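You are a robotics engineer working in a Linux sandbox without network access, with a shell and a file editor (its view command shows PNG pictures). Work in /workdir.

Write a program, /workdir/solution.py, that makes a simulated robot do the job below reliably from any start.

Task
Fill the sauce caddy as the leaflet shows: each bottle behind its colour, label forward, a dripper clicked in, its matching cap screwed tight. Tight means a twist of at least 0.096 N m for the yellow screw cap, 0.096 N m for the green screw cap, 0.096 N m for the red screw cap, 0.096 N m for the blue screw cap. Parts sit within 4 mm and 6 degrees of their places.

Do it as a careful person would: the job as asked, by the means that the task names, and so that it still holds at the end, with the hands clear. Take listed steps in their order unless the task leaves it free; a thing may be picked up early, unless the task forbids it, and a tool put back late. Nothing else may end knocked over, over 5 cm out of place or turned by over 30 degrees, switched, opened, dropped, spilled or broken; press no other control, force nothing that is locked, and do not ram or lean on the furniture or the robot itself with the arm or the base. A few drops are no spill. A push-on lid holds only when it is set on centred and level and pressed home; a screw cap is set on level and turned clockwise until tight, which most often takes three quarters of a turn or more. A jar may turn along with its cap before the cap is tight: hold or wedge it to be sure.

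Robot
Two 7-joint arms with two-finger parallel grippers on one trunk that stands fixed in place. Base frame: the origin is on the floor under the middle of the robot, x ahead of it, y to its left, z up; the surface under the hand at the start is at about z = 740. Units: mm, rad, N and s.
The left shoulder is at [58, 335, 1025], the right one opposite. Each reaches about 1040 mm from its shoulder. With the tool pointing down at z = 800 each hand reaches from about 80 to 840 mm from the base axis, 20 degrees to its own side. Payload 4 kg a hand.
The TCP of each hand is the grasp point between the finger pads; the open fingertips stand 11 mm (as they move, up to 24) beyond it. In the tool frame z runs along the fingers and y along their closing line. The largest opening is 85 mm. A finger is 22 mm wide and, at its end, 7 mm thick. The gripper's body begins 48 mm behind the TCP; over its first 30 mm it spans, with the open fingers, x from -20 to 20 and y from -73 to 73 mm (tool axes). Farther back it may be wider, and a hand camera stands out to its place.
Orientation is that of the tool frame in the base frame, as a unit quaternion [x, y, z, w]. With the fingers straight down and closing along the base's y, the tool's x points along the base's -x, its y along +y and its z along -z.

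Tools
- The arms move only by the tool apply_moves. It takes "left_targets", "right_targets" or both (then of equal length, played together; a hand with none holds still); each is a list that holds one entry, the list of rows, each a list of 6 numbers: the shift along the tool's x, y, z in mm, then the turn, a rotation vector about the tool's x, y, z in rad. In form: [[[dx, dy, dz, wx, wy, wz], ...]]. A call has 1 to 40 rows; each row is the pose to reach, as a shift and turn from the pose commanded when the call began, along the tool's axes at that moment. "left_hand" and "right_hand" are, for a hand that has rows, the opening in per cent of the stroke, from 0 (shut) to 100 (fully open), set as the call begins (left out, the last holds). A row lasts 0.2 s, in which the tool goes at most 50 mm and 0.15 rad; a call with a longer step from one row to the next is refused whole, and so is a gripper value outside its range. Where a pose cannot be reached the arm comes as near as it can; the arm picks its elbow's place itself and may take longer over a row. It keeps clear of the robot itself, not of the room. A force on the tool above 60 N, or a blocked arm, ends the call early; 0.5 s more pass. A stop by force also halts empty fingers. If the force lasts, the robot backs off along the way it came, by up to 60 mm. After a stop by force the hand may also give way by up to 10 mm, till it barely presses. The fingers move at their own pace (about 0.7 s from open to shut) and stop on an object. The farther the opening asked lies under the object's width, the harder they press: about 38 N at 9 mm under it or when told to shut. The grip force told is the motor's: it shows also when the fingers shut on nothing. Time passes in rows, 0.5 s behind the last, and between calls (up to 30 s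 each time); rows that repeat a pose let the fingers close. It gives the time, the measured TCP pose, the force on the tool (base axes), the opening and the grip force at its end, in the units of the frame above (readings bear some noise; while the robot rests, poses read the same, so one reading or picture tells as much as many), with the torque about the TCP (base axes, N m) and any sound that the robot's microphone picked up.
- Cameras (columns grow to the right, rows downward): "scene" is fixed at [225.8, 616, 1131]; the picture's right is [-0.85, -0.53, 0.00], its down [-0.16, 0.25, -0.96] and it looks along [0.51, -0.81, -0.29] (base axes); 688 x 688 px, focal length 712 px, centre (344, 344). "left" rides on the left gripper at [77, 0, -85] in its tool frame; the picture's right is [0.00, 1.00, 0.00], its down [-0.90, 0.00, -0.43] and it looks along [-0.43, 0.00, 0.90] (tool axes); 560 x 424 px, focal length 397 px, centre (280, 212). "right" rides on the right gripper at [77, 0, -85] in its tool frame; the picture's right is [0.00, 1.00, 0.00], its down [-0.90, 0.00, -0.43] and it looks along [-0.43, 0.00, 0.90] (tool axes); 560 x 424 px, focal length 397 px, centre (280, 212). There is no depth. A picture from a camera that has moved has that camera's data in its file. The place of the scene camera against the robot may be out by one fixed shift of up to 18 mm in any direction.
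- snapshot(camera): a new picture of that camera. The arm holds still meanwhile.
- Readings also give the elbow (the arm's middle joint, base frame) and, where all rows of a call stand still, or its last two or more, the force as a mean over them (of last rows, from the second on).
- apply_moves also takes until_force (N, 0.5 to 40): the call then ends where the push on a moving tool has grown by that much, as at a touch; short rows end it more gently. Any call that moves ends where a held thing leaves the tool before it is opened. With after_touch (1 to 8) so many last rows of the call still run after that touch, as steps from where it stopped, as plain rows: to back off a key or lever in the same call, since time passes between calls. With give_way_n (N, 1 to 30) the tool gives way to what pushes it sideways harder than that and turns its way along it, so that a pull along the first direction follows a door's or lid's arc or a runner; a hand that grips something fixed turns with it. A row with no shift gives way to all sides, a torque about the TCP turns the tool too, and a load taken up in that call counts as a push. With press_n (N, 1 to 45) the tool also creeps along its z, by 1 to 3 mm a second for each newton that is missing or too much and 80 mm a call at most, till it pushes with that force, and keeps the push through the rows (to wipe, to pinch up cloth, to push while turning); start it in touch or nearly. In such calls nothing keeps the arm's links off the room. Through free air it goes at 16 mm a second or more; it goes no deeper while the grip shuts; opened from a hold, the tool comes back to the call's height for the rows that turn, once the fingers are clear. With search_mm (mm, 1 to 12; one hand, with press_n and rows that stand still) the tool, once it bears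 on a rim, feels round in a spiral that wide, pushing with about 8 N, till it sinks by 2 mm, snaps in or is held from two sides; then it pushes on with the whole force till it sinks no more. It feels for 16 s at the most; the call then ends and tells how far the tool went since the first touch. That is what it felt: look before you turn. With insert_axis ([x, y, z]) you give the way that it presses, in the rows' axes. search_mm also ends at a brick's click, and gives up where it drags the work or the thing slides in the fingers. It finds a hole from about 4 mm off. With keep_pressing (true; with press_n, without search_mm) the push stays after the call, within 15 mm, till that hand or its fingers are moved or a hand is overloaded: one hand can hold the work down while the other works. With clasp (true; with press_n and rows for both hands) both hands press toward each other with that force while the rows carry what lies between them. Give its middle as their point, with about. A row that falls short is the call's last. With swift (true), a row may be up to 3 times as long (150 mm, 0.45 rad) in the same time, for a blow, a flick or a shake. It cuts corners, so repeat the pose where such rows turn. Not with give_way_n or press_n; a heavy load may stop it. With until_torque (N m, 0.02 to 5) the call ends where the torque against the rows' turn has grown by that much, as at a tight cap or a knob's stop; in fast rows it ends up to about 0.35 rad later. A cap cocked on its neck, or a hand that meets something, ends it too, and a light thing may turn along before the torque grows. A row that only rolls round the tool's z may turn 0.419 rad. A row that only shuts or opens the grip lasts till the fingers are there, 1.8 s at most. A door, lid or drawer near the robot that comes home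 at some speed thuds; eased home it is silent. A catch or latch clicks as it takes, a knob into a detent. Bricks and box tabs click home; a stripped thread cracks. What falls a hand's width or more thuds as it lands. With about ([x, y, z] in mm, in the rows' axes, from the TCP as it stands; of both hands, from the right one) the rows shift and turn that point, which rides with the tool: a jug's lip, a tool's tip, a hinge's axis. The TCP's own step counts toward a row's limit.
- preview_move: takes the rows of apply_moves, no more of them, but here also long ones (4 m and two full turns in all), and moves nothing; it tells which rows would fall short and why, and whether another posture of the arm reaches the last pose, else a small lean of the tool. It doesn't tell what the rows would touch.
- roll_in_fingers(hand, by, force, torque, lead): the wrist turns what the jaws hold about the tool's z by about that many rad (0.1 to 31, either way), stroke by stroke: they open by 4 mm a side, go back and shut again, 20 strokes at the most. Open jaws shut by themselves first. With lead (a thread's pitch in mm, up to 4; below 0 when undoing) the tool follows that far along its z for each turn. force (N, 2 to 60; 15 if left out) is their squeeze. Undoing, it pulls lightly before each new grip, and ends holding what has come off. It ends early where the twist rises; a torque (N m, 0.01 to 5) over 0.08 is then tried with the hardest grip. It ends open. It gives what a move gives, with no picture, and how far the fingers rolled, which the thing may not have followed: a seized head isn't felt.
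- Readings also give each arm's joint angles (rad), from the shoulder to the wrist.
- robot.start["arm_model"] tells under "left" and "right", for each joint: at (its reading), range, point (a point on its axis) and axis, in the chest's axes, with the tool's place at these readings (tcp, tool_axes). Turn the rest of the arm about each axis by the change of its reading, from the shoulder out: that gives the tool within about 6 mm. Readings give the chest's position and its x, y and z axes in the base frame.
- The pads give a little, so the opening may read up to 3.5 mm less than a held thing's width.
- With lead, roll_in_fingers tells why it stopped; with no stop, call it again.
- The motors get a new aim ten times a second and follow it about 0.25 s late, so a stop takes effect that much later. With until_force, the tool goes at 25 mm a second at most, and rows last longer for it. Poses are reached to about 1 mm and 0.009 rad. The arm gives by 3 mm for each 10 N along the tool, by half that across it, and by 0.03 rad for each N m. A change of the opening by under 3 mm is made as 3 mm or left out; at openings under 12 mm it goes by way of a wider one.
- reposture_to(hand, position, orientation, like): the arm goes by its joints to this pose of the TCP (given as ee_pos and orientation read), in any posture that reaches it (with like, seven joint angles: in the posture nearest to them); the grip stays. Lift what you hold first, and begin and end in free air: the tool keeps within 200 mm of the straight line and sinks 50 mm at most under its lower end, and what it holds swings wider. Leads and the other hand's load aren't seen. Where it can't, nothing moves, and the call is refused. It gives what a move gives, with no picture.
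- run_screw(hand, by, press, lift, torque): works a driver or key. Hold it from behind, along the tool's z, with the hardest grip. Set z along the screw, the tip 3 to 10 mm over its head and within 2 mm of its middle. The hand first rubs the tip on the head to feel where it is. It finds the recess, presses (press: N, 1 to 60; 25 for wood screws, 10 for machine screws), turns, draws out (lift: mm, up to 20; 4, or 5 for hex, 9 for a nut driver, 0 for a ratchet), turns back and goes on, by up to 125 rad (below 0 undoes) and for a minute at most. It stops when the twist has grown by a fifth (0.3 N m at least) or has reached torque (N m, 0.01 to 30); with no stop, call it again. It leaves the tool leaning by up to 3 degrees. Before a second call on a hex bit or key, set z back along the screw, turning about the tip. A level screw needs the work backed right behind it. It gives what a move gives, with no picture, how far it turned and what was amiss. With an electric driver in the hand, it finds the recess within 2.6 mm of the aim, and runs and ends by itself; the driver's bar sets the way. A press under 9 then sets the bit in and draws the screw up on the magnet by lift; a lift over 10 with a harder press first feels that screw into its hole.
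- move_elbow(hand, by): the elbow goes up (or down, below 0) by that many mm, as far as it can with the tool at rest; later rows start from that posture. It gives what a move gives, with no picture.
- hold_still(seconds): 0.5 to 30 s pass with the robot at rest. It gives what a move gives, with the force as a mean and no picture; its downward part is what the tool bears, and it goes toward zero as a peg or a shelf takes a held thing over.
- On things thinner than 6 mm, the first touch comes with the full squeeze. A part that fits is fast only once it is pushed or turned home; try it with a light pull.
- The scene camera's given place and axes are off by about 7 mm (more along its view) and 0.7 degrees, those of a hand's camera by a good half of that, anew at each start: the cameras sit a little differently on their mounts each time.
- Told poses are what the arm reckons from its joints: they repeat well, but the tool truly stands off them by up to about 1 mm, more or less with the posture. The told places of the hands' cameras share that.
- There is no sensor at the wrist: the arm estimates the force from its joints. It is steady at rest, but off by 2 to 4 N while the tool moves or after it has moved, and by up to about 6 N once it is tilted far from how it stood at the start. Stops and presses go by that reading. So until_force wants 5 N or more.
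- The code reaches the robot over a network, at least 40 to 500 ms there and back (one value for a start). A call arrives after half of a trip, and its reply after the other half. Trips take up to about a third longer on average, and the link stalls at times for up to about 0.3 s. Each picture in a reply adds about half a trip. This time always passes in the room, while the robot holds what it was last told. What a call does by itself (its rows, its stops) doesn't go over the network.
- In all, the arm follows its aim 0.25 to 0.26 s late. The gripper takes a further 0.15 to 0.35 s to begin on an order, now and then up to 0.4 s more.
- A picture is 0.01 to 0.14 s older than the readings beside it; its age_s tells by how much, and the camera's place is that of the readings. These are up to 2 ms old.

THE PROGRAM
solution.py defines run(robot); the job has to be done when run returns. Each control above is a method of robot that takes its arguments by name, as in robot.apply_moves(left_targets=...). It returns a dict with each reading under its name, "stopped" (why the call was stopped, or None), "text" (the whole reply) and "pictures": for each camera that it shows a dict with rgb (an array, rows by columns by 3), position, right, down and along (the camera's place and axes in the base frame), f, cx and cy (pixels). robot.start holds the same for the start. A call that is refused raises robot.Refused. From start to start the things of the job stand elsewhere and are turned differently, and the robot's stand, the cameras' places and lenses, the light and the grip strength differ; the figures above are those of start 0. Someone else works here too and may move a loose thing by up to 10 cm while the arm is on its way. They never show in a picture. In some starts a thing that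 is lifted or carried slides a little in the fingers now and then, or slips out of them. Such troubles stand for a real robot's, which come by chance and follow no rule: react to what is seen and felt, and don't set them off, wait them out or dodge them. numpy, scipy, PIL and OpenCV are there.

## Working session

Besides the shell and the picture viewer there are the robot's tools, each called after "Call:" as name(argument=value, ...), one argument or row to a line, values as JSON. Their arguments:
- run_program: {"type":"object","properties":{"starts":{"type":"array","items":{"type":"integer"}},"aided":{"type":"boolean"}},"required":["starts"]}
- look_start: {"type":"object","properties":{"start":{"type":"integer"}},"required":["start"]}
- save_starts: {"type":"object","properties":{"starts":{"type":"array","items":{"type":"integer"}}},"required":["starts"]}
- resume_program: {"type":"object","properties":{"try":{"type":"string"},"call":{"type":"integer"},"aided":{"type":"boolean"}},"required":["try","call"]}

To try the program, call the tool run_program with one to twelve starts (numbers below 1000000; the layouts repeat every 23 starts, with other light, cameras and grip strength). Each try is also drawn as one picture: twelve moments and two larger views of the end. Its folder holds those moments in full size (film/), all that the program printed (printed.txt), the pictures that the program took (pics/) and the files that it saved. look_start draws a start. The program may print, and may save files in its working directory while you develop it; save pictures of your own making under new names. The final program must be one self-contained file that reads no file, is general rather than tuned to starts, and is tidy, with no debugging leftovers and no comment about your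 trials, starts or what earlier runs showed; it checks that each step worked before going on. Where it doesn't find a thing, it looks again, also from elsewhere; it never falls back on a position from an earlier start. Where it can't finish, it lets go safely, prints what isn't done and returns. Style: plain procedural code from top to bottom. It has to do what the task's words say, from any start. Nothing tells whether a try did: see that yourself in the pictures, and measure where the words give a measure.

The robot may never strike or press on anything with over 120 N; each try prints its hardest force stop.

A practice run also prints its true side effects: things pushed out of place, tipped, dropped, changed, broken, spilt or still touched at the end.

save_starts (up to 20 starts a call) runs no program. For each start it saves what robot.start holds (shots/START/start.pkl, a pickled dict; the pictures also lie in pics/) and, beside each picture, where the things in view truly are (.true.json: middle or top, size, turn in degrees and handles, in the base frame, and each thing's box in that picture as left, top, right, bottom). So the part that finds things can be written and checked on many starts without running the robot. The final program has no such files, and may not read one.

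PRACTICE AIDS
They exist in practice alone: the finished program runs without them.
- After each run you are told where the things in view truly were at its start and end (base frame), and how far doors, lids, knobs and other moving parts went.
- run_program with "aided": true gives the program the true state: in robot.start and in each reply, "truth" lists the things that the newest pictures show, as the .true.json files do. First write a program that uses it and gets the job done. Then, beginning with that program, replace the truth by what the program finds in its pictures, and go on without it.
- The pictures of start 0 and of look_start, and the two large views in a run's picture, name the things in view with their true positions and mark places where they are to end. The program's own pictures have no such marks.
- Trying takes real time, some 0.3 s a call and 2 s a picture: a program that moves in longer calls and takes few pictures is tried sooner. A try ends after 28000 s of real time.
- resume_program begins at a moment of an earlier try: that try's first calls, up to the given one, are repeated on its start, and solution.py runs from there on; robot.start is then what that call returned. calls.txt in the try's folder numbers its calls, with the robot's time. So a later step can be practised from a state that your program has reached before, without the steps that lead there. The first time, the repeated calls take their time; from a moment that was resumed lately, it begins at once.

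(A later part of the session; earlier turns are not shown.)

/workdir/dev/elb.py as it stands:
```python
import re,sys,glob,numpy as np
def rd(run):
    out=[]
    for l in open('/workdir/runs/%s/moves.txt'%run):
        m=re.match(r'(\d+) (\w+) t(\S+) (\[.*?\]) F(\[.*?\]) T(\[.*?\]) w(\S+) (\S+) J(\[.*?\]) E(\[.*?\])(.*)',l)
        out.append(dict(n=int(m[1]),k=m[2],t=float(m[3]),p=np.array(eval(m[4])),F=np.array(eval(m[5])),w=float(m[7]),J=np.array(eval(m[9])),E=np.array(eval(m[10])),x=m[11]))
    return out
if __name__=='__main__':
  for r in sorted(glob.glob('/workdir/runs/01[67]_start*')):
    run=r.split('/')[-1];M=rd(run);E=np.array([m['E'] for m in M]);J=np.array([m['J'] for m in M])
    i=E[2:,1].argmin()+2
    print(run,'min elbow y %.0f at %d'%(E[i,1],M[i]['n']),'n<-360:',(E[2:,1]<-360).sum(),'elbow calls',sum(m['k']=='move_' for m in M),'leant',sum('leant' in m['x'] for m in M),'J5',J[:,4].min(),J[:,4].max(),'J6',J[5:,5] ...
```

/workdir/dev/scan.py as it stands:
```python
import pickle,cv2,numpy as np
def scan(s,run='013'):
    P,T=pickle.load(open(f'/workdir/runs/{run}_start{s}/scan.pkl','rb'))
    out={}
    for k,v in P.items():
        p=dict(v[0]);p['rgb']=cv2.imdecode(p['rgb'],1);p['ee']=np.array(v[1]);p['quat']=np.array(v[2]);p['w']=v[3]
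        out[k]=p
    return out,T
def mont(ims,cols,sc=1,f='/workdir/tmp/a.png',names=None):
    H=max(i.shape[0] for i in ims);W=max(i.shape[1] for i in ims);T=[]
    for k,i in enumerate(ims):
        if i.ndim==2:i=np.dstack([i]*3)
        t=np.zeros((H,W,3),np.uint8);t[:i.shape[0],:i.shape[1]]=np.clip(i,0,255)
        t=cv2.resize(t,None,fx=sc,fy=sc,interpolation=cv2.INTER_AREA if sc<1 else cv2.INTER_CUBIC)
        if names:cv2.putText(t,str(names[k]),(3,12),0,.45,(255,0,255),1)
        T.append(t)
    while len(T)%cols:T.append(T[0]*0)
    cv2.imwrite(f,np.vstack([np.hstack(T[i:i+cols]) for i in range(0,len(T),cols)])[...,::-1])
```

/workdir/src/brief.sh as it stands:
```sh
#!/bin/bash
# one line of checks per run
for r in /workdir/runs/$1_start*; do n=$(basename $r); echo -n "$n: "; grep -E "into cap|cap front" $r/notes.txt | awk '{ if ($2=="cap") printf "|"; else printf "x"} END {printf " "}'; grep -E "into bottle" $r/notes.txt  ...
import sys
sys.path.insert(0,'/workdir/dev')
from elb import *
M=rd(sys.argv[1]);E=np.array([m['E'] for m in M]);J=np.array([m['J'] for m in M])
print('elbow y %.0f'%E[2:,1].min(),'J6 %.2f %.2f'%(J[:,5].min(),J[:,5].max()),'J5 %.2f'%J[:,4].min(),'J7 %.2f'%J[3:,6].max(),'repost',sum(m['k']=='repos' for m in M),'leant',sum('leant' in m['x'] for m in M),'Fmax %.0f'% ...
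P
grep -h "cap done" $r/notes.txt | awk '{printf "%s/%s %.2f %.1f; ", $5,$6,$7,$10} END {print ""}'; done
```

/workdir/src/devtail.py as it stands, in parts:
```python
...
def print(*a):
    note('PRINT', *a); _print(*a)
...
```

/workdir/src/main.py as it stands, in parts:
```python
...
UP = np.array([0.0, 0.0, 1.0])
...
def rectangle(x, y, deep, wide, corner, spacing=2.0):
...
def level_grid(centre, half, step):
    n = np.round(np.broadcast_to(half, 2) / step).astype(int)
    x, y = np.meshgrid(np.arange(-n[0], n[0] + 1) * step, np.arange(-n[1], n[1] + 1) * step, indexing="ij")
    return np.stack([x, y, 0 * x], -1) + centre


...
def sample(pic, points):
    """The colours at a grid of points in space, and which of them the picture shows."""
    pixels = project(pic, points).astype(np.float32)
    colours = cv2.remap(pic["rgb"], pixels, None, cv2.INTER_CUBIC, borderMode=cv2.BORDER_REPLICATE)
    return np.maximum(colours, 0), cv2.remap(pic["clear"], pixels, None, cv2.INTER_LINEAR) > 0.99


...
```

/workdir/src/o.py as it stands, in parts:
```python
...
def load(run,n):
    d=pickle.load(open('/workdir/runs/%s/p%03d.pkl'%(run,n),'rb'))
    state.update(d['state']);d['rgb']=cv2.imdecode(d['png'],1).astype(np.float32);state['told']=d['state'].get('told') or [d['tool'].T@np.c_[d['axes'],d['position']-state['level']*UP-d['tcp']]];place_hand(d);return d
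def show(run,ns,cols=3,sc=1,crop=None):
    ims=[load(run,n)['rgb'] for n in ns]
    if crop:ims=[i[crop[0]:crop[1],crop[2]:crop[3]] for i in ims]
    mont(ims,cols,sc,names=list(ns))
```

Call:
run_program(
  starts=[0,19,20,21,22,23,24,25,32,38],
  aided=true,
)

```text
start 0: the program ran to its end; ended at 1124 s after 814 calls; force stops 0; side effects: none; picture: runs/019_start0/film.png
truly, at the start (base frame, mm): sauce caddy middle [804.0, 36.0, 758.0], turned -92.0 degrees; yellow-label bottle middle [731.0, -277.0, 798.0], turned -76.0 degrees; green-label bottle middle [642.0, -189.0, 798.0], turned -106.0 degrees; red-label bottle middle [758.0, -201.0, 798.0], turned -66.0 degrees; blue-label bottle middle [663.0, -316.0, 798.0], turned -108.0 degrees; white dripper middle [640.0, 30.0, 760.0], turned 17.0 degrees; yellow screw cap middle [572.0, 40.0, 757.0], turned 6.0 degrees; white dripper middle [654.0, -16.0, 760.0], turned 17.0 degrees; green screw cap middle [564.0, -133.0, 757.0], turned 11.0 degrees; white dripper middle [668.0, -62.0, 760.0], turned 17.0 degrees; red screw cap middle [565.0, 122.0, 757.0], turned 18.0 degrees; white dripper middle [682.0, -108.0, 760.0], turned 17.0 degrees; blue screw cap middle [694.0, 126.0, 757.0], turned -4.0 degrees; dripper stand middle [661.0, -39.0, 748.0], turned -73.0 degrees
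truly, at the end (base frame, mm): sauce caddy middle [804.0, 36.0, 758.0], turned -92.0 degrees; yellow-label bottle middle [816.0, 138.0, 808.0], turned -95.0 degrees; green-label bottle middle [814.0, 70.0, 808.0], turned -95.0 degrees; red-label bottle middle [811.0, 2.0, 808.0], turned -95.0 degrees; blue-label bottle middle [808.0, -66.0, 808.0], turned -95.0 degrees; white dripper middle [816.0, 138.0, 870.0], turned 19.0 degrees; yellow screw cap middle [816.0, 138.0, 869.0], turned 30.0 degrees; white dripper middle [814.0, 70.0, 870.0], turned 15.0 degrees; green screw cap middle [814.0, 70.0, 869.0], turned 45.0 degrees; white dripper middle [811.0, 2.0, 870.0], turned 16.0 degrees; red screw cap middle [811.0, 2.0, 869.0], turned 38.0 degrees; blue screw cap middle [808.0, -66.0, 869.0], turned 19.0 degrees; sauce caddy leaflet middle [1011.0, -87.0, 873.0], turned -90.0 degrees; dripper stand middle [661.0, -39.0, 748.0], turned -73.0 degrees
Done: four bottles are in their pockets, with drippers clicked in and caps tight.
calls 814 pics 85 clock 1123.5 real 1073

start 19: the program ran to its end; ended at 1458 s after 893 calls; force stops 0; side effects: none; picture: runs/019_start19/film.png
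truly, at the start (base frame, mm): sauce caddy middle [772.0, 34.0, 758.0], turned -87.0 degrees; yellow-label bottle middle [743.0, -305.0, 798.0], turned -110.0 degrees; green-label bottle middle [615.0, -202.0, 798.0], turned -92.0 degrees; red-label bottle middle [758.0, -225.0, 798.0], turned -105.0 degrees; blue-label bottle middle [623.0, -297.0, 798.0], turned -87.0 degrees; white dripper middle [640.0, 124.0, 760.0], turned 4.0 degrees; yellow screw cap middle [583.0, 62.0, 757.0], turned 23.0 degrees; white dripper middle [644.0, 77.0, 760.0], turned 4.0 degrees; green screw cap middle [674.0, -110.0, 757.0], turned 20.0 degrees; white dripper middle [647.0, 29.0, 760.0], turned 4.0 degrees; red screw cap middle [575.0, 127.0, 757.0], turned 1.0 degrees; white dripper middle [651.0, -19.0, 760.0], turned 4.0 degrees; blue screw cap middle [580.0, 0.0, 757.0], turned 13.0 degrees; dripper stand middle [646.0, 53.0, 748.0], turned -86.0 degrees
truly, at the end (base frame, mm): sauce caddy middle [772.0, 34.0, 758.0], turned -87.0 degrees; yellow-label bottle middle [775.0, 136.0, 808.0], turned -89.0 degrees; green-label bottle middle [779.0, 68.0, 808.0], turned -89.0 degrees; red-label bottle middle [782.0, 0.0, 808.0], turned -89.0 degrees; blue-label bottle middle [786.0, -68.0, 808.0], turned -89.0 degrees; white dripper middle [775.0, 136.0, 870.0], turned 2.0 degrees; yellow screw cap middle [775.0, 136.0, 869.0], turned 77.0 degrees; white dripper middle [779.0, 68.0, 870.0], turned -1.0 degrees; green screw cap middle [779.0, 68.0, 869.0], turned 54.0 degrees; white dripper middle [786.0, -68.0, 870.0], turned 4.0 degrees; red screw cap middle [782.0, 0.0, 869.0], turned 24.0 degrees; white dripper middle [782.0, 0.0, 870.0], turned 4.0 degrees; blue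 screw cap middle [786.0, -68.0, 869.0], turned 45.0 degrees; sauce caddy leaflet middle [992.0, -140.0, 873.0], turned -96.0 degrees; dripper stand middle [646.0, 53.0, 748.0], turned -86.0 degrees
Trying again: the green cap has slid in the fingers and may not be level
Trying again: the green cap has slid in the fingers and may not be level
Done: four bottles are in their pockets, with drippers clicked in and caps tight.
calls 893 pics 107 clock 1457.7 real 1322

start 20: the program ran to its end; ended at 1227 s after 851 calls; force stops 0; side effects: none; picture: runs/019_start20/film.png
truly, at the start (base frame, mm): sauce caddy middle [788.0, 11.0, 758.0], turned -93.0 degrees; yellow-label bottle middle [746.0, -276.0, 798.0], turned -80.0 degrees; green-label bottle middle [652.0, -191.0, 798.0], turned -84.0 degrees; red-label bottle middle [674.0, -118.0, 798.0], turned -58.0 degrees; blue-label bottle middle [567.0, -263.0, 798.0], turned -128.0 degrees; white dripper middle [681.0, 115.0, 760.0], turned -8.0 degrees; yellow screw cap middle [604.0, 56.0, 757.0], turned 7.0 degrees; white dripper middle [674.0, 68.0, 760.0], turned -8.0 degrees; green screw cap middle [583.0, -157.0, 757.0], turned -8.0 degrees; white dripper middle [667.0, 20.0, 760.0], turned -8.0 degrees; red screw cap middle [575.0, 160.0, 757.0], turned 21.0 degrees; white dripper middle [660.0, -27.0, 760.0], turned -8.0 degrees; blue screw cap middle [579.0, -102.0, 757.0], turned 6.0 degrees; dripper stand middle [670.0, 44.0, 748.0], turned -98.0 degrees
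truly, at the end (base frame, mm): sauce caddy middle [788.0, 11.0, 758.0], turned -93.0 degrees; yellow-label bottle middle [803.0, 112.0, 808.0], turned -95.0 degrees; green-label bottle middle [798.0, 45.0, 808.0], turned -96.0 degrees; red-label bottle middle [794.0, -23.0, 808.0], turned -96.0 degrees; blue-label bottle middle [790.0, -91.0, 808.0], turned -96.0 degrees; white dripper middle [803.0, 112.0, 870.0], turned -11.0 degrees; yellow screw cap middle [803.0, 112.0, 869.0], turned 41.0 degrees; white dripper middle [798.0, 45.0, 870.0], turned -5.0 degrees; green screw cap middle [798.0, 45.0, 869.0], turned -10.0 degrees; white dripper middle [790.0, -91.0, 870.0], turned -14.0 degrees; red screw cap middle [794.0, -23.0, 869.0], turned 39.0 degrees; blue screw cap middle [790.0, -91.0, 869.0], turned 40.0 degrees; sauce caddy leaflet middle [1003.0, -58.0, 873.0], turned -86.0 degrees; dripper stand middle [670.0, 44.0, 748.0], turned -98.0 degrees
Trying again: the yellow cap has slid in the fingers and may not be level
Done: four bottles are in their pockets, with drippers clicked in and caps tight.
calls 851 pics 96 clock 1227.1 real 1159

start 21: the program ran to its end; ended at 1324 s after 815 calls; force stops 0; side effects: none; picture: runs/019_start21/film.png
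truly, at the start (base frame, mm): sauce caddy middle [788.0, 27.0, 758.0], turned -94.0 degrees; yellow-label bottle middle [776.0, -262.0, 798.0], turned -113.0 degrees; green-label bottle middle [613.0, -203.0, 798.0], turned -82.0 degrees; red-label bottle middle [645.0, -113.0, 798.0], turned -104.0 degrees; blue-label bottle middle [701.0, -259.0, 798.0], turned -101.0 degrees; white dripper middle [657.0, 99.0, 760.0], turned 3.0 degrees; yellow screw cap middle [543.0, 65.0, 757.0], turned -1.0 degrees; white dripper middle [660.0, 51.0, 760.0], turned 3.0 degrees; green screw cap middle [576.0, -143.0, 757.0], turned -8.0 degrees; white dripper middle [662.0, 3.0, 760.0], turned 3.0 degrees; red screw cap middle [617.0, 162.0, 757.0], turned 39.0 degrees; white dripper middle [664.0, -45.0, 760.0], turned 3.0 degrees; blue screw cap middle [568.0, -70.0, 757.0], turned -36.0 degrees; dripper stand middle [661.0, 27.0, 748.0], turned -87.0 degrees
truly, at the end (base frame, mm): sauce caddy middle [788.0, 27.0, 758.0], turned -94.0 degrees; yellow-label bottle middle [802.0, 129.0, 808.0], turned -96.0 degrees; green-label bottle middle [798.0, 61.0, 808.0], turned -96.0 degrees; red-label bottle middle [794.0, -7.0, 808.0], turned -96.0 degrees; blue-label bottle middle [789.0, -75.0, 808.0], turned -96.0 degrees; white dripper middle [802.0, 129.0, 870.0], turned 4.0 degrees; yellow screw cap middle [802.0, 129.0, 869.0], turned 16.0 degrees; green screw cap middle [798.0, 61.0, 869.0], turned 23.0 degrees; white dripper middle [794.0, -7.0, 870.0], turned -4.0 degrees; red screw cap middle [794.0, -7.0, 869.0], turned 57.0 degrees; white dripper middle [789.0, -75.0, 870.0], turned -4.0 degrees; blue screw cap middle [789.0, -75.0, 869.0], turned -8.0 degrees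; sauce caddy leaflet middle [975.0, -34.0, 873.0], turned -87.0 degrees; dripper stand middle [661.0, 27.0, 748.0], turned -87.0 degrees
Done: four bottles are in their pockets, with drippers clicked in and caps tight.
calls 815 pics 85 clock 1323.8 real 1222

start 22: the program ran to its end; ended at 1618 s after 931 calls; force stops 0; side effects: none; picture: runs/019_start22/film.png
truly, at the start (base frame, mm): sauce caddy middle [795.0, 21.0, 758.0], turned -82.0 degrees; yellow-label bottle middle [715.0, -320.0, 798.0], turned -115.0 degrees; green-label bottle middle [579.0, -175.0, 798.0], turned -60.0 degrees; red-label bottle middle [730.0, -211.0, 798.0], turned -54.0 degrees; blue-label bottle middle [583.0, -259.0, 798.0], turned -98.0 degrees; white dripper middle [634.0, 58.0, 760.0], turned 11.0 degrees; yellow screw cap middle [551.0, 47.0, 757.0], turned -11.0 degrees; white dripper middle [643.0, 11.0, 760.0], turned 11.0 degrees; green screw cap middle [650.0, -172.0, 757.0], turned -16.0 degrees; white dripper middle [652.0, -36.0, 760.0], turned 11.0 degrees; red screw cap middle [579.0, 173.0, 757.0], turned -11.0 degrees; white dripper middle [662.0, -83.0, 760.0], turned 11.0 degrees; blue screw cap middle [551.0, -6.0, 757.0], turned -3.0 degrees; dripper stand middle [648.0, -12.0, 748.0], turned -79.0 degrees
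truly, at the end (base frame, mm): sauce caddy middle [795.0, 20.0, 758.0], turned -82.0 degrees; yellow-label bottle middle [789.0, 123.0, 808.0], turned -85.0 degrees; green-label bottle middle [799.0, 55.0, 808.0], turned -85.0 degrees; red-label bottle middle [808.0, -12.0, 808.0], turned -85.0 degrees; blue-label bottle middle [817.0, -80.0, 808.0], turned -83.0 degrees; white dripper middle [789.0, 123.0, 870.0], turned 12.0 degrees; yellow screw cap middle [789.0, 123.0, 869.0], turned -21.0 degrees; white dripper middle [799.0, 55.0, 870.0], turned 14.0 degrees; green screw cap middle [799.0, 55.0, 869.0], turned 33.0 degrees; white dripper middle [808.0, -12.0, 870.0], turned 10.0 degrees; red screw cap middle [808.0, -12.0, 869.0], turned 19.0 degrees; white dripper middle [817.0, -80.0, 870.0], turned 21.0 degrees; blue screw cap middle [817.0, -80.0, 869.0], turned 26.0 degrees; sauce caddy leaflet middle [993.0, -47.0, 873.0], turned -90.0 degrees; dripper stand middle [648.0, -12.0, 748.0], turned -79.0 degrees
Trying again: the blue cap has slid in the fingers and may not be level
Trying again: the blue cap has slid in the fingers and may not be level
Done: four bottles are in their pockets, with drippers clicked in and caps tight.
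calls 931 pics 110 clock 1617.4 real 1451

start 23: the program ran to its end; ended at 1173 s after 821 calls; force stops 0; side effects: none; picture: runs/019_start23/film.png
truly, at the start (base frame, mm): sauce caddy middle [804.0, 36.0, 758.0], turned -92.0 degrees; yellow-label bottle middle [731.0, -277.0, 798.0], turned -76.0 degrees; green-label bottle middle [642.0, -189.0, 798.0], turned -106.0 degrees; red-label bottle middle [758.0, -201.0, 798.0], turned -66.0 degrees; blue-label bottle middle [663.0, -316.0, 798.0], turned -108.0 degrees; white dripper middle [640.0, 30.0, 760.0], turned 17.0 degrees; yellow screw cap middle [572.0, 40.0, 757.0], turned 6.0 degrees; white dripper middle [654.0, -16.0, 760.0], turned 17.0 degrees; green screw cap middle [564.0, -133.0, 757.0], turned 11.0 degrees; white dripper middle [668.0, -62.0, 760.0], turned 17.0 degrees; red screw cap middle [565.0, 122.0, 757.0], turned 18.0 degrees; white dripper middle [682.0, -108.0, 760.0], turned 17.0 degrees; blue screw cap middle [694.0, 126.0, 757.0], turned -4.0 degrees; dripper stand middle [661.0, -39.0, 748.0], turned -73.0 degrees
truly, at the end (base frame, mm): sauce caddy middle [804.0, 36.0, 758.0], turned -92.0 degrees; yellow-label bottle middle [816.0, 138.0, 808.0], turned -95.0 degrees; green-label bottle middle [814.0, 70.0, 808.0], turned -95.0 degrees; red-label bottle middle [811.0, 2.0, 808.0], turned -94.0 degrees; blue-label bottle middle [809.0, -66.0, 808.0], turned -95.0 degrees; white dripper middle [816.0, 138.0, 870.0], turned 20.0 degrees; yellow screw cap middle [816.0, 138.0, 869.0], turned 30.0 degrees; white dripper middle [814.0, 70.0, 870.0], turned 13.0 degrees; green screw cap middle [814.0, 70.0, 869.0], turned 45.0 degrees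; white dripper middle [811.0, 2.0, 870.0], turned 16.0 degrees; red screw cap middle [811.0, 2.0, 869.0], turned 37.0 degrees; white dripper middle [809.0, -66.0, 870.0], turned 17.0 degrees; blue screw cap middle [809.0, -66.0, 869.0], turned 20.0 degrees; sauce caddy leaflet middle [1011.0, -87.0, 873.0], turned -90.0 degrees; dripper stand middle [661.0, -38.0, 748.0], turned -73.0 degrees
Done: four bottles are in their pockets, with drippers clicked in and caps tight.
calls 821 pics 85 clock 1173.0 real 1121

start 24: the program ran to its end; ended at 1294 s after 794 calls; force stops 0; side effects: none; picture: runs/019_start24/film.png
truly, at the start (base frame, mm): sauce caddy middle [762.0, 15.0, 758.0], turned -94.0 degrees; yellow-label bottle middle [775.0, -286.0, 798.0], turned -104.0 degrees; green-label bottle middle [573.0, -182.0, 798.0], turned -91.0 degrees; red-label bottle middle [687.0, -174.0, 798.0], turned -100.0 degrees; blue-label bottle middle [674.0, -330.0, 798.0], turned -88.0 degrees; white dripper middle [637.0, 143.0, 760.0], turned -1.0 degrees; yellow screw cap middle [575.0, 70.0, 757.0], turned 19.0 degrees; white dripper middle [637.0, 95.0, 760.0], turned -1.0 degrees; green screw cap middle [565.0, -91.0, 757.0], turned 31.0 degrees; white dripper middle [636.0, 47.0, 760.0], turned -1.0 degrees; red screw cap middle [566.0, 176.0, 757.0], turned 10.0 degrees; white dripper middle [635.0, -1.0, 760.0], turned -1.0 degrees; blue screw cap middle [637.0, -115.0, 757.0], turned 6.0 degrees; dripper stand middle [636.0, 71.0, 748.0], turned -91.0 degrees
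truly, at the end (base frame, mm): sauce caddy middle [762.0, 15.0, 758.0], turned -94.0 degrees; yellow-label bottle middle [778.0, 117.0, 808.0], turned -97.0 degrees; green-label bottle middle [773.0, 49.0, 808.0], turned -96.0 degrees; red-label bottle middle [768.0, -19.0, 808.0], turned -97.0 degrees; blue-label bottle middle [763.0, -87.0, 808.0], turned -97.0 degrees; white dripper middle [778.0, 117.0, 870.0], turned -8.0 degrees; yellow screw cap middle [778.0, 117.0, 869.0], turned 41.0 degrees; white dripper middle [763.0, -87.0, 870.0], turned -12.0 degrees; green screw cap middle [773.0, 49.0, 869.0], turned 59.0 degrees; white dripper middle [773.0, 49.0, 870.0], turned -12.0 degrees; red screw cap middle [768.0, -19.0, 869.0], turned 27.0 degrees; white dripper middle [768.0, -19.0, 870.0], turned -8.0 degrees; blue screw cap middle [763.0, -87.0, 869.0], turned 37.0 degrees; sauce caddy leaflet middle [950.0, -106.0, 873.0], turned -88.0 degrees; dripper stand middle [636.0, 71.0, 748.0], turned -91.0 degrees
Done: four bottles are in their pockets, with drippers clicked in and caps tight.
calls 794 pics 85 clock 1294.0 real 1206

start 25: the program ran to its end; ended at 1540 s after 841 calls; force stops 0; side effects: none; picture: runs/019_start25/film.png
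truly, at the start (base frame, mm): sauce caddy middle [782.0, 1.0, 758.0], turned -93.0 degrees; yellow-label bottle middle [736.0, -321.0, 798.0], turned -120.0 degrees; green-label bottle middle [571.0, -146.0, 798.0], turned -106.0 degrees; red-label bottle middle [697.0, -201.0, 798.0], turned -54.0 degrees; blue-label bottle middle [608.0, -220.0, 798.0], turned -103.0 degrees; white dripper middle [649.0, 151.0, 760.0], turned 12.0 degrees; yellow screw cap middle [582.0, 43.0, 757.0], turned -21.0 degrees; white dripper middle [659.0, 104.0, 760.0], turned 12.0 degrees; green screw cap middle [659.0, -85.0, 757.0], turned -22.0 degrees; white dripper middle [669.0, 57.0, 760.0], turned 12.0 degrees; red screw cap middle [583.0, 152.0, 757.0], turned 28.0 degrees; white dripper middle [679.0, 10.0, 760.0], turned 12.0 degrees; blue screw cap middle [555.0, -26.0, 757.0], turned 14.0 degrees; dripper stand middle [664.0, 80.0, 748.0], turned -78.0 degrees
truly, at the end (base frame, mm): sauce caddy middle [782.0, 1.0, 758.0], turned -93.0 degrees; yellow-label bottle middle [796.0, 103.0, 808.0], turned -96.0 degrees; green-label bottle middle [792.0, 35.0, 808.0], turned -96.0 degrees; red-label bottle middle [788.0, -33.0, 808.0], turned -96.0 degrees; blue-label bottle middle [784.0, -101.0, 808.0], turned -96.0 degrees; white dripper middle [784.0, -101.0, 870.0], turned -5.0 degrees; yellow screw cap middle [796.0, 103.0, 869.0], turned 10.0 degrees; white dripper middle [788.0, -33.0, 870.0], turned -1.0 degrees; green screw cap middle [792.0, 35.0, 869.0], turned 11.0 degrees; white dripper middle [796.0, 103.0, 870.0], turned 5.0 degrees; red screw cap middle [788.0, -33.0, 869.0], turned 47.0 degrees; white dripper middle [792.0, 35.0, 870.0], turned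 4.0 degrees; blue screw cap middle [784.0, -101.0, 869.0], turned 42.0 degrees; sauce caddy leaflet middle [990.0, -148.0, 873.0], turned -91.0 degrees; dripper stand middle [664.0, 80.0, 748.0], turned -78.0 degrees
Trying again: the yellow cap has slid in the fingers and may not be level
Done: four bottles are in their pockets, with drippers clicked in and caps tight.
calls 841 pics 96 clock 1540.2 real 1386

start 32: the program ran to its end; ended at 1297 s after 805 calls; force stops 0; side effects: none; picture: runs/019_start32/film.png
truly, at the start (base frame, mm): sauce caddy middle [777.0, 16.0, 758.0], turned -102.0 degrees; yellow-label bottle middle [725.0, -291.0, 798.0], turned -92.0 degrees; green-label bottle middle [596.0, -157.0, 798.0], turned -127.0 degrees; red-label bottle middle [707.0, -221.0, 798.0], turned -112.0 degrees; blue-label bottle middle [642.0, -313.0, 798.0], turned -92.0 degrees; white dripper middle [648.0, 103.0, 760.0], turned 3.0 degrees; yellow screw cap middle [583.0, 53.0, 757.0], turned 12.0 degrees; white dripper middle [650.0, 56.0, 760.0], turned 3.0 degrees; green screw cap middle [571.0, -76.0, 757.0], turned 27.0 degrees; white dripper middle [652.0, 8.0, 760.0], turned 3.0 degrees; red screw cap middle [584.0, 137.0, 757.0], turned 9.0 degrees; white dripper middle [655.0, -40.0, 760.0], turned 3.0 degrees; blue screw cap middle [588.0, -12.0, 757.0], turned -19.0 degrees; dripper stand middle [651.0, 32.0, 748.0], turned -87.0 degrees
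truly, at the end (base frame, mm): sauce caddy middle [777.0, 16.0, 758.0], turned -102.0 degrees; yellow-label bottle middle [806.0, 114.0, 808.0], turned -105.0 degrees; green-label bottle middle [792.0, 48.0, 808.0], turned -104.0 degrees; red-label bottle middle [778.0, -19.0, 808.0], turned -105.0 degrees; blue-label bottle middle [764.0, -85.0, 808.0], turned -105.0 degrees; white dripper middle [806.0, 114.0, 870.0], turned -9.0 degrees; yellow screw cap middle [806.0, 114.0, 869.0], turned 41.0 degrees; white dripper middle [792.0, 48.0, 870.0], turned -11.0 degrees; green screw cap middle [792.0, 48.0, 869.0], turned 47.0 degrees; white dripper middle [764.0, -85.0, 870.0], turned -13.0 degrees; red screw cap middle [778.0, -19.0, 869.0], turned 18.0 degrees; white dripper middle [778.0, -19.0, 870.0], turned -13.0 degrees; blue screw cap middle [764.0, -85.0, 869.0], turned 0.0 degrees; dripper stand middle [651.0, 32.0, 748.0], turned -87.0 degrees; sauce caddy leaflet middle [990.0, -67.0, 873.0], turned -93.0 degrees
Done: four bottles are in their pockets, with drippers clicked in and caps tight.
calls 805 pics 85 clock 1296.6 real 1195

start 38: the program ran to its end; ended at 1324 s after 843 calls; force stops 0; side effects: none; picture: runs/019_start38/film.png
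truly, at the start (base frame, mm): sauce caddy middle [780.0, 33.0, 758.0], turned -96.0 degrees; yellow-label bottle middle [747.0, -251.0, 798.0], turned -95.0 degrees; green-label bottle middle [648.0, -142.0, 798.0], turned -128.0 degrees; red-label bottle middle [654.0, -209.0, 798.0], turned -89.0 degrees; blue-label bottle middle [666.0, -278.0, 798.0], turned -105.0 degrees; white dripper middle [657.0, 118.0, 760.0], turned -7.0 degrees; yellow screw cap middle [567.0, 53.0, 757.0], turned 15.0 degrees; white dripper middle [651.0, 71.0, 760.0], turned -7.0 degrees; green screw cap middle [572.0, -130.0, 757.0], turned 24.0 degrees; white dripper middle [646.0, 23.0, 760.0], turned -7.0 degrees; red screw cap middle [579.0, 146.0, 757.0], turned 16.0 degrees; white dripper middle [640.0, -24.0, 760.0], turned -7.0 degrees; blue screw cap middle [536.0, -14.0, 757.0], turned 1.0 degrees; dripper stand middle [649.0, 47.0, 748.0], turned -97.0 degrees
truly, at the end (base frame, mm): sauce caddy middle [780.0, 33.0, 758.0], turned -96.0 degrees; yellow-label bottle middle [798.0, 134.0, 808.0], turned -98.0 degrees; green-label bottle middle [791.0, 66.0, 808.0], turned -98.0 degrees; red-label bottle middle [784.0, -2.0, 808.0], turned -98.0 degrees; blue-label bottle middle [778.0, -69.0, 808.0], turned -98.0 degrees; white dripper middle [798.0, 134.0, 870.0], turned 1.0 degrees; yellow screw cap middle [798.0, 134.0, 869.0], turned 38.0 degrees; white dripper middle [791.0, 66.0, 870.0], turned -18.0 degrees; green screw cap middle [791.0, 66.0, 869.0], turned 54.0 degrees; white dripper middle [784.0, -2.0, 870.0], turned -16.0 degrees; red screw cap middle [784.0, -2.0, 869.0], turned 31.0 degrees; white dripper middle [778.0, -69.0, 870.0], turned -16.0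 degrees; blue screw cap middle [778.0, -69.0, 869.0], turned 21.0 degrees; sauce caddy leaflet middle [983.0, -141.0, 873.0], turned -86.0 degrees; dripper stand middle [649.0, 47.0, 748.0], turned -97.0 degrees
Done: four bottles are in their pockets, with drippers clicked in and caps tight.
calls 843 pics 88 clock 1323.9 real 1223
```

```bash
cd /workdir; src/brief.sh 019; for s in 19 20 22 25; do echo == $s; grep -E -A1 "carried.*cap" runs/019_start$s/notes.txt | grep -v '^--' | cut -c1-150; done; grep -h ELBOW runs/019_start*/notes.txt | head
```

```text
019_start0: |x|x|x|x 4 4 elbow y -169 J6 0.49 1.61 J5 -2.41 J7 1.65 repost 0 leant 0 Fmax 30 16/15 0.17 148.0; 13/12 0.17 147.6; 12/11 0.23 147.8; 12/11 0.25 148.0; 
019_start19: |x|x|x|x|x|xxxx 4 4 elbow y -143 J6 0.49 1.54 J5 -2.27 J7 1.59 repost 0 leant 0 Fmax 21 13/12 0.36 146.3; 12/11 0.17 146.4; 12/11 0.36 146.2; 12/11 0.27 147.0; 
019_start20: |x|x|x|x|x 4 4 elbow y -192 J6 0.47 1.72 J5 -2.33 J7 2.38 repost 0 leant 0 Fmax 35 15/14 0.48 147.2; 12/11 0.45 146.9; 12/11 0.27 147.2; 12/11 0.37 146.9; 
019_start21: |x|x|x|xx 5 4 elbow y -142 J6 0.42 1.53 J5 -2.36 J7 1.73 repost 0 leant 0 Fmax 29 16/15 0.30 146.5; 13/12 0.43 146.2; 12/11 0.31 146.8; 12/11 0.29 146.6; 
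019_start22: |xxxxx|x|x|x|x|x 4 4 elbow y -198 J6 0.59 1.69 J5 -2.31 J7 2.18 repost 0 leant 0 Fmax 23 13/12 0.36 146.7; 12/11 0.50 146.8; 12/11 0.37 146.4; 12/11 0.37 146.7; 
019_start23: |x|xx|xx|x 4 4 elbow y -167 J6 0.47 1.60 J5 -2.42 J7 1.55 repost 0 leant 0 Fmax 35 16/15 0.11 147.9; 13/12 0.24 147.6; 12/11 0.27 147.8; 12/11 0.22 147.8; 
019_start24: |x|xx|xx|x 4 4 elbow y -135 J6 0.33 1.67 J5 -2.31 J7 1.62 repost 0 leant 0 Fmax 25 14/13 0.29 145.7; 12/11 0.34 145.3; 12/11 0.33 145.8; 12/11 0.31 145.5; 
019_start25: |x|x|x|x|x 4 4 elbow y -177 J6 0.45 1.73 J5 -2.25 J7 1.75 repost 0 leant 0 Fmax 31 14/13 0.32 147.0; 12/11 0.32 146.9; 12/11 0.26 145.3; 12/11 0.36 -101.2; 
019_start32: |x|x|x|x 4 4 elbow y -145 J6 0.35 1.69 J5 -2.48 J7 1.55 repost 0 leant 0 Fmax 28 16/15 0.20 147.1; 13/12 0.21 146.9; 12/11 0.31 146.6; 12/11 0.23 146.8; 
019_start38: |xxxxxx|x|x|x 4 4 elbow y -131 J6 0.42 1.46 J5 -2.35 J7 1.65 repost 0 leant 0 Fmax 23 16/15 0.31 146.9; 13/12 0.25 147.0; 12/11 0.18 147.4; 12/11 0.34 146.9; 
== 19
335/65 carried [1.41 0.05 6.5 ] ((yellow screw cap (774.000 135.000 895.000) 0)) [770.98 129.76 175.59]
335/65 cap front -0.117 -0.192
456/71 carried [1.82 0.14 7.32] ((green screw cap (777.000 67.000 897.000) 1)) [774.3   61.62 176.98]
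456/71 cap front -0.841 -0.113
511/82 carried [0.99 0.17 6.98] ((green screw cap (778.000 67.000 897.000) 3)) [775.02  62.69 176.59]
511/82 cap front -1.295 -0.044
565/93 carried [1.78 0.11 6.35] ((green screw cap (778.000 68.000 895.000) 0)) [774.77  63.1  175.49]
565/93 cap front -0.220 -0.097
681/99 carried [0.82 0.1  6.78] ((red screw cap (782.000 -1.000 895.000) 0)) [778.52  -5.74 176.79]
681/99 cap front -0.160 -0.154
797/105 carried [1.01 0.1  7.32] ((blue screw cap (785.000 -69.000 895.000) 1)) [782.11 -74.15 176.19]
797/105 cap front -0.614 -0.038
== 20
334/65 carried [1.29 0.11 7.74] ((yellow screw cap (800.000 111.000 895.000) 1)) [796.7  106.69 176.31]
334/65 cap front -1.086 -0.242
393/76 carried [1.8  0.02 7.3 ] ((yellow screw cap (802.000 112.000 895.000) 0)) [797.62 106.31 176.23]
393/76 cap front -0.050 -0.213
530/82 carried [1.98 0.1  6.67] ((green screw cap (797.000 43.000 894.000) 0)) [792.94  38.11 174.73]
530/82 cap front -0.210 -0.173
647/88 carried [1.47 0.02 7.66] ((red screw cap (794.000 -25.000 895.000) 0)) [788.93 -30.83 176.32]
647/88 cap front -0.132 -0.173
764/94 carried [ 1.12 -0.06  6.39] ((blue screw cap (790.000 -92.000 895.000) 0)) [785.64 -96.47 176.52]
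764/94 cap front -0.208 -0.210
== 22
360/68 carried [ 0.76 -0.34  6.93] ((yellow screw cap (789.000 122.000 895.000) 0)) [785.47 117.56 176.34]
360/68 cap front -0.144 -0.085
497/74 carried [ 1.5  -0.26  7.21] ((green screw cap (798.000 56.000 894.000) 0)) [794.55  50.76 175.93]
497/74 cap front -0.224 -0.133
613/80 carried [ 1.72 -0.32  6.71] ((red screw cap (807.000 -11.000 895.000) 1)) [803.99 -16.19 175.64]
613/80 cap front -0.118 -0.163
729/86 carried [ 1.11 -0.25  5.96] ((blue screw cap (815.000 -80.000 894.000) 1)) [812.92 -83.3  174.84]
729/86 cap front -0.721 -0.117
787/97 carried [ 1.23 -0.26  6.84] ((blue screw cap (815.000 -81.000 894.000) 1)) [812.48 -83.48 176.05]
787/97 cap front -1.983 -0.110
844/108 carried [ 1.12 -0.3   6.58] ((blue screw cap (816.000 -78.000 896.000) 1)) [812.27 -82.69 176.57]
844/108 cap front -0.057 -0.126
== 25
335/65 carried [ 1.83 -0.14  6.77] ((yellow screw cap (794.000 100.000 895.000) 1)) [790.68  96.07 176.58]
335/65 cap front -2.047 -0.204
392/76 carried [ 0.86 -0.15  6.08] ((yellow screw cap (794.000 102.000 896.000) 1)) [791.13  98.61 176.56]
392/76 cap front -0.638 -0.204
521/82 carried [ 1.06 -0.11  6.28] ((green screw cap (792.000 34.000 895.000) 1)) [788.03  29.37 175.97]
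521/82 cap front -0.284 -0.179
637/88 carried [ 1.32 -0.23  6.72] ((red screw cap (787.000 -33.000 895.000) 1)) [783.26 -36.86 176.19]
637/88 cap front -0.770 -0.219
754/94 carried [ 1.11 -0.26  6.75] ((blue screw cap (783.000 -101.000 895.000) 0)) [ 779.17 -105.62  176.77]
754/94 cap front -0.083 -0.169
715/83 ELBOW OUT 24.903 0.333
782/83 ELBOW OUT 33.858 0.349
```

```bash
cd /workdir; grep -E "small|pick cap" runs/017_start17/notes.txt | cut -c1-220;  grep -E "small|pick cap" runs/015_start2/notes.txt | cut -c1-220; python - <<'E'
exec(open('/workdir/src/o.py').read())
ims=[]
for run in ('019_start22','019_start0'):
    pics=[load(run,n) for n in range(6)]
    grid=level_grid(np.array([700,-50,0.]),(330,480),1.5)
    tot=0;cnt=0
    for p in pics:
        c,s=sample(p,grid);tot=tot+c*s[...,None];cnt=cnt+s
    im=(tot/np.maximum(cnt,1)[...,None])[::-1,::-1].copy()
    g=grid+34*UP;cnt=sum(ndimage.minimum_filter(sample(p,g)[1],10)*1 for p in pics)[::-1,::-1]
    im[(cnt>0)^ndimage.binary_erosion(cnt>0)]=(255,0,255)
    def px(x,y):return int((430-y)/1.5),int((1030-x)/1.5)
    cv2.rectangle(im,px(880,300),px(500,-460),(0,255,255),1)
    ims.append(im)
mont(ims,2,1)
E
```

```text
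27/8 small red:[659 174  34] yellow:[566  39  34] green:[588 -74  34] blue:[554 -21  34] ([684 -56  32] [ 680 -104   32] [689  -8  32] [693  40  32])
284/61 pick cap [566  39  34] 55 9.409
312/69 small red:[659 174  34] blue:[554 -20  34] yellow:[621 -14  34] green:[588 -73  34] ()
316/70 pick cap [621 -14  34] 25 9.916
453/76 pick cap [588 -73  34] 30 9.768
572/82 pick cap [659 174  34] 30 9.964
684/88 pick cap [554 -20  34] 25 9.954
27/8 small green:[660 -85  34] blue:[556 -27  34] yellow:[583  42  34] red:[584 150  34] ([660 103  32] [670  56  32] [680   9  32] [650 150  32])
286/61 pick cap [583  42  34] 30 9.900
412/67 pick cap [660 -85  34] 15 9.984
439/75 small green:[621 -21  34] blue:[556 -27  34] red:[584 151  34] ()
443/76 pick cap [621 -21  34] 20 9.992
555/82 pick cap [584 151  34] 30 9.998
667/88 pick cap [556 -27  34] 20 9.956
```

View /workdir/tmp/a.png

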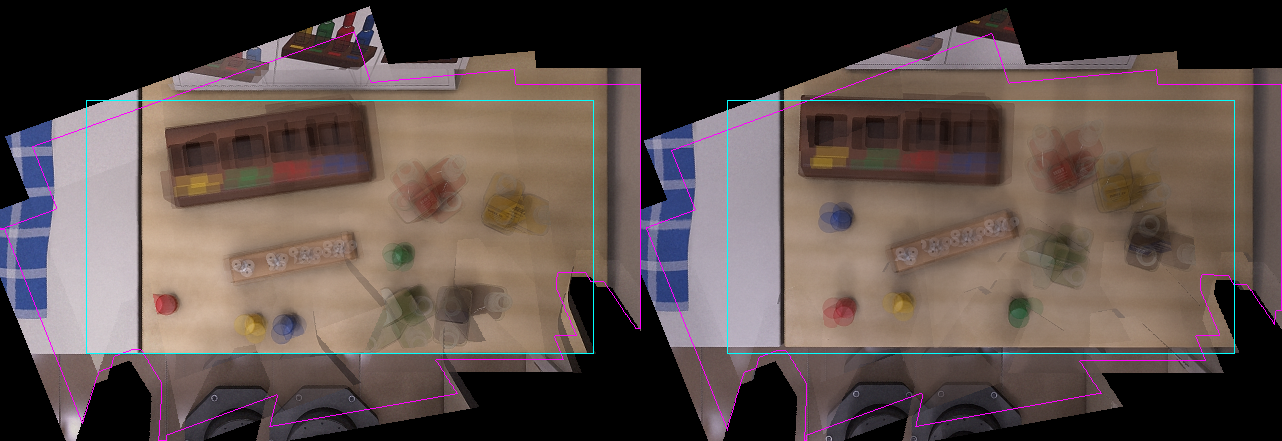

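View /workdir/start0/pics/000_scene.png

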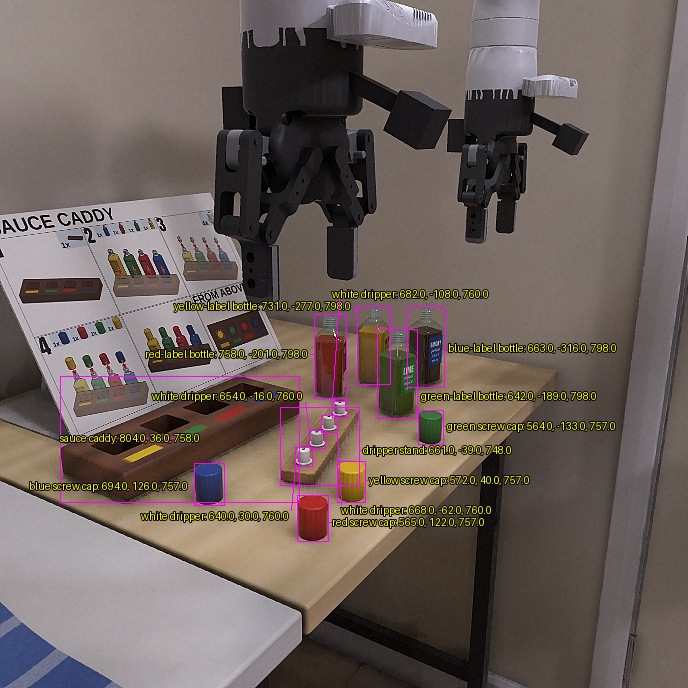

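```bash
cd /workdir; python - <<'E'
import re,glob,numpy as np
from collections import defaultdict
D=defaultdict(list)
num=lambda s:[float(x) for x in re.findall(r'-?\d+\.?\d*',s)]
for f in sorted(glob.glob('runs/01[79]_start*/notes.txt')):
    run=f.split('/')[1]
    if run=='017_start0':continue
    L=open(f).read().split('\n')
    for i,l in enumerate(L):
        w=l.split(' ',1)
        if len(w)<2:continue
        t=w[1]
        if t.startswith('dripper top'):
            a=num(L[i-2].split('carried')[1])[:3];D['dripper shift'].append((np.linalg.norm(np.array(num(t))-a),run,w[0]))
        if t.startswith('caddy score'):D['caddy'+('_cal' if int(w[0].split('/')[1])<9 else '')].append((num(t)[0],run,w[0]))
        if t.startswith('neck score'):D['neck'].append((num(t)[0],run,w[0]))
        if t.startswith('round 48'):D['round cap'].append((num(t)[-2],run,w[0]))
        if t.startswith('round 72'):D['round nozzle'].append((num(t)[-2],run,w[0]))
        if t.startswith('find caddy'):D['find caddy'].append((num(t)[-5],run,w[0]));D['tag miss'].append((-max(num(t)[-4:]),run,w[0]))
        if t.startswith('label'):D['label'].append((num(t)[1],run,w[0]))
        if t.startswith('follow'):D['follow'].append((-np.hypot(*num(t)[:2]),run,w[0]))
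        if t.startswith('seated'):D['seated'].append((-np.hypot(*num(t)[:2]),run,w[0]))
        if t.startswith('calibrate'):D['cal med'].append((-num(t)[-2],run,w[0]));D['cal views'].append((num(t)[0],run,w[0]))
        if t.startswith('pick'):D['pick'].append((num(t)[-1],run,w[0]))
        if t.startswith('press') and 'True' in t:D['snap depth'].append((num(t)[0],run,w[0]))
for k,v in D.items():
    v.sort()
    if k=='dripper shift':v=v[::-1]
    print(k,len(v),'median %.2f'%v[len(v)//2][0],' '.join('%.2f(%s %s)'%(a,b[1:3]+b[9:].rjust(3,'_'),c) for a,b,c in v[:7]),'last %.2f'%v[-1][0])
E
```

```text
find caddy 30 median 0.87 0.58(19_19 484/77) 0.59(19_22 759/92) 0.61(19_19 539/88) 0.61(17_17 312/69) 0.63(19_22 816/103) 0.64(19_25 365/71) 0.64(19_20 365/71) last 0.92
tag miss 30 median -0.13 -0.16(17_17 312/69) -0.16(19_20 365/71) -0.16(19_22 759/92) -0.15(19_21 22/5) -0.15(19_25 365/71) -0.14(17_16 636/97) -0.14(17_17 20/5) last -0.08
caddy_cal 171 median 0.68 0.23(17_12 26/8) 0.24(19_22 32/8) 0.25(19__0 32/8) 0.25(17_15 27/8) 0.25(19_23 31/8) 0.26(19_19 32/8) 0.26(19_38 32/8) last 0.93
cal med 19 median -0.24 -0.30(17__6 26/8) -0.30(19__0 32/8) -0.29(19_25 32/8) -0.28(17_15 27/8) -0.28(17_17 27/8) -0.28(17__9 26/8) -0.27(17_14 27/8) last -0.17
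cal views 19 median 9.00 8.00(17_12 26/8) 8.00(19__0 32/8) 8.00(19_22 32/8) 9.00(17_13 27/8) 9.00(17_14 27/8) 9.00(17_15 27/8) 9.00(17_16 27/8) last 9.00
neck 487 median 0.94 0.58(19_32 167/38) 0.58(19_32 165/37) 0.62(17__9 140/38) 0.64(17__9 138/37) 0.68(17_16 179/51) 0.68(17_16 181/52) 0.68(19__0 136/31) last 0.99
label 81 median 0.77 0.32(17__6 36/12) 0.38(19_25 47/12) 0.39(17_14 46/16) 0.41(17__9 42/14) 0.42(19_24 61/16) 0.42(19_38 59/16) 0.44(17_18 37/12) last 1.02
caddy 153 median 0.69 0.39(19_32 154/35) 0.40(17__9 129/35) 0.41(17_16 170/49) 0.43(19_38 177/38) 0.44(19_21 156/35) 0.44(17_13 130/35) 0.44(17_18 173/41) last 0.94
follow 76 median -0.48 -1.64(19__0 110/27) -1.07(19__0 145/33) -0.99(19_32 174/39) -0.98(19__0 80/21) -0.89(17_15 172/42) -0.86(17__6 174/47) -0.84(19_32 81/21) last -0.04
seated 152 median -0.59 -1.98(19_24 282/56) -1.70(19_32 284/56) -1.32(19_24 220/46) -1.31(17_13 190/46) -1.29(17_13 219/51) -1.25(19_23 157/34) -1.22(19_22 275/54) last -0.10
pick 161 median 9.98 8.62(19_22 339/64) 9.26(19_20 508/78) 9.34(17_13 281/61) 9.41(17_17 284/61) 9.48(19_19 312/61) 9.53(17_16 320/75) 9.69(17__9 284/61) last 10.00
round nozzle 389 median 0.77 0.40(19_25 238/50) 0.41(17_14 205/50) 0.42(17_14 228/54) 0.43(19_25 262/54) 0.43(17__6 258/64) 0.44(17__9 211/50) 0.44(19_25 231/49) last 0.97
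dripper shift 76 median 0.02 0.22(19_22 294/58) 0.21(19_38 232/48) 0.13(19_21 275/55) 0.09(17_15 204/48) 0.07(19_20 297/60) 0.06(17_16 307/74) 0.06(17__6 264/65) last 0.00
snap depth 76 median 20.00 14.00(17_12 245/55) 14.00(17_16 252/64) 14.00(17__6 361/80) 14.00(17__9 247/55) 14.00(19_19 303/60) 14.00(19_20 240/50) 14.00(19_21 279/55) last 32.00
round cap 330 median 0.85 0.14(17_17 295/63) 0.47(17__6 381/84) 0.48(19_25 327/64) 0.49(17_14 288/64) 0.50(19_20 385/75) 0.51(19_25 384/75) 0.52(17_13 294/64) last 0.96
```

```bash
cd /workdir; python - <<'E'
import re,glob,numpy as np
from collections import defaultdict
D=defaultdict(list)
num=lambda s:[float(x) for x in re.findall(r'-?\d+\.?\d*',s)]
for f in sorted(glob.glob('runs/01[79]_start*/notes.txt')):
    run=f.split('/')[1]
    if run=='017_start0':continue
    L=open(f).read().split('\n');k=0;last=''
    for i,l in enumerate(L):
        w=l.split(' ',1)
        if len(w)<2:continue
        t=w[1]
        if t.startswith('pick'):k=0;last=t.split()[1]
        if t.startswith('round'):
            k+=1;kind=t.split()[1]
            key=(kind,k if (kind=='72')==(last=='dripper') and k<5 else 'top')
            D[key].append((num(t)[-2],run,w[0]))
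        if t.startswith('press') and 'True' in t and t.split()[1]=='14':D['snap14'].append((abs(num(t)[-1]),run,w[0]))
        if t.startswith('into dripper'):D['touchF'].append((-abs(num(t)[-1]),run,w[0]))
for k,v in D.items():
    v.sort()
    print(k,len(v),'median %.2f'%v[len(v)//2][0],' '.join('%.2f(%s %s)'%(a,b[1:3]+b[9:].rjust(3,'_'),c) for a,b,c in v[:5]),'last %.2f'%v[-1][0])
exec(open('/workdir/src/o.py').read())
show('019_start32',[36,37,38],3,0.8)
E
grep -E "press" runs/019_start19/notes.txt | head -8;  grep -E "press" runs/017_start12/notes.txt | head -8
```

```text
('72', 1) 76 median 0.82 0.66(17_18 238/53) 0.66(19_21 291/57) 0.67(17_18 300/63) 0.68(17_17 258/57) 0.71(19_23 294/57) last 0.95
('72', 2) 76 median 0.80 0.59(17_14 168/43) 0.64(19_24 199/43) 0.64(19_25 291/58) 0.69(19_20 196/43) 0.69(17_13 259/58) last 0.90
('72', 3) 76 median 0.51 0.42(17_14 228/54) 0.43(19_25 262/54) 0.43(17__6 258/64) 0.44(19_25 231/49) 0.44(19_25 293/59) last 0.60
('72', 4) 76 median 0.51 0.40(19_25 238/50) 0.41(17_14 205/50) 0.44(17__9 211/50) 0.45(19_25 205/45) 0.46(19_25 269/55) last 0.62
touchF 76 median -1.60 -4.30(19_20 208/45) -4.10(17__6 267/65) -4.00(19_23 216/45) -3.80(19__0 216/45) -3.80(19_23 279/55) last -0.10
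snap14 13 median 15.80 12.80(19_38 300/58) 14.00(17_16 252/64) 14.30(19_21 279/55) 14.70(19_32 277/55) 14.80(19_38 330/63) last 18.40
('72', 'top') 85 median 0.90 0.79(19_24 318/61) 0.82(19_22 592/76) 0.82(17_14 500/73) 0.82(19_22 707/82) 0.82(19_20 313/61) last 0.97
('48', 1) 85 median 0.94 0.89(17_16 326/76) 0.89(17_15 313/65) 0.89(17__6 374/82) 0.90(17_14 281/62) 0.90(19_20 319/62) last 0.96
('48', 2) 85 median 0.92 0.14(17_17 295/63) 0.84(17_14 286/63) 0.84(17_12 292/63) 0.84(19_20 324/63) 0.85(19_25 325/63) last 0.96
('48', 3) 84 median 0.57 0.47(17__6 381/84) 0.48(19_25 327/64) 0.49(17_14 288/64) 0.50(19_20 385/75) 0.51(19_25 384/75) last 0.61
('48', 4) 76 median 0.79 0.68(17__9 646/78) 0.70(17__9 535/72) 0.70(19_20 732/89) 0.71(19_25 606/83) 0.71(19_22 582/75) last 0.86
210/45 press 14 [ 0.  -0.3 -0.5] (-0.600 -1.300 14.400) False
211/45 press 20 [-0.3 -0.4 -1.4] (-0.500 -0.800 18.800) True
241/50 press 14 [ 0.   0.  -0.3] (-1.100 -0.500 14.100) False
242/50 press 20 [-0.5 -0.4 -1.4] (-0.600 -0.200 20.100) True
272/55 press 14 [-0.5 -0.4 -0.4] (-0.200 0.700 16.500) False
273/55 press 20 [-0.9 -0.3 -1.4] (-1.100 0.100 21.100) True
303/60 press 14 [-0.8 -0.2 -1.3] (-3.100 -1.300 15.400) True
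184/45 press 14 [ 0.  -0.4 -0.4] (-4.400 -0.800 13.400) False
185/45 press 20 [-0.4 -0.1 -0.5] (-4.800 -1.100 18.600) False
186/45 press 26 [-0.7  0.  -2.2] (-4.100 -3.000 24.800) True
214/50 press 14 [-0.4  0.1 -0.4] (-4.700 0.200 16.200) False
215/50 press 20 [-0.4  0.5 -0.7] (-4.200 -1.300 21.200) False
216/50 press 26 [ 0.1  0.7 -1.9] (-4.500 -1.300 25.300) False
217/50 press 32 [-0.2  0.5 -2.8] (-7.500 -1.800 32.000) True
245/55 press 14 [-0.5  0.2 -1.4] (-4.900 -0.500 15.800) True
```

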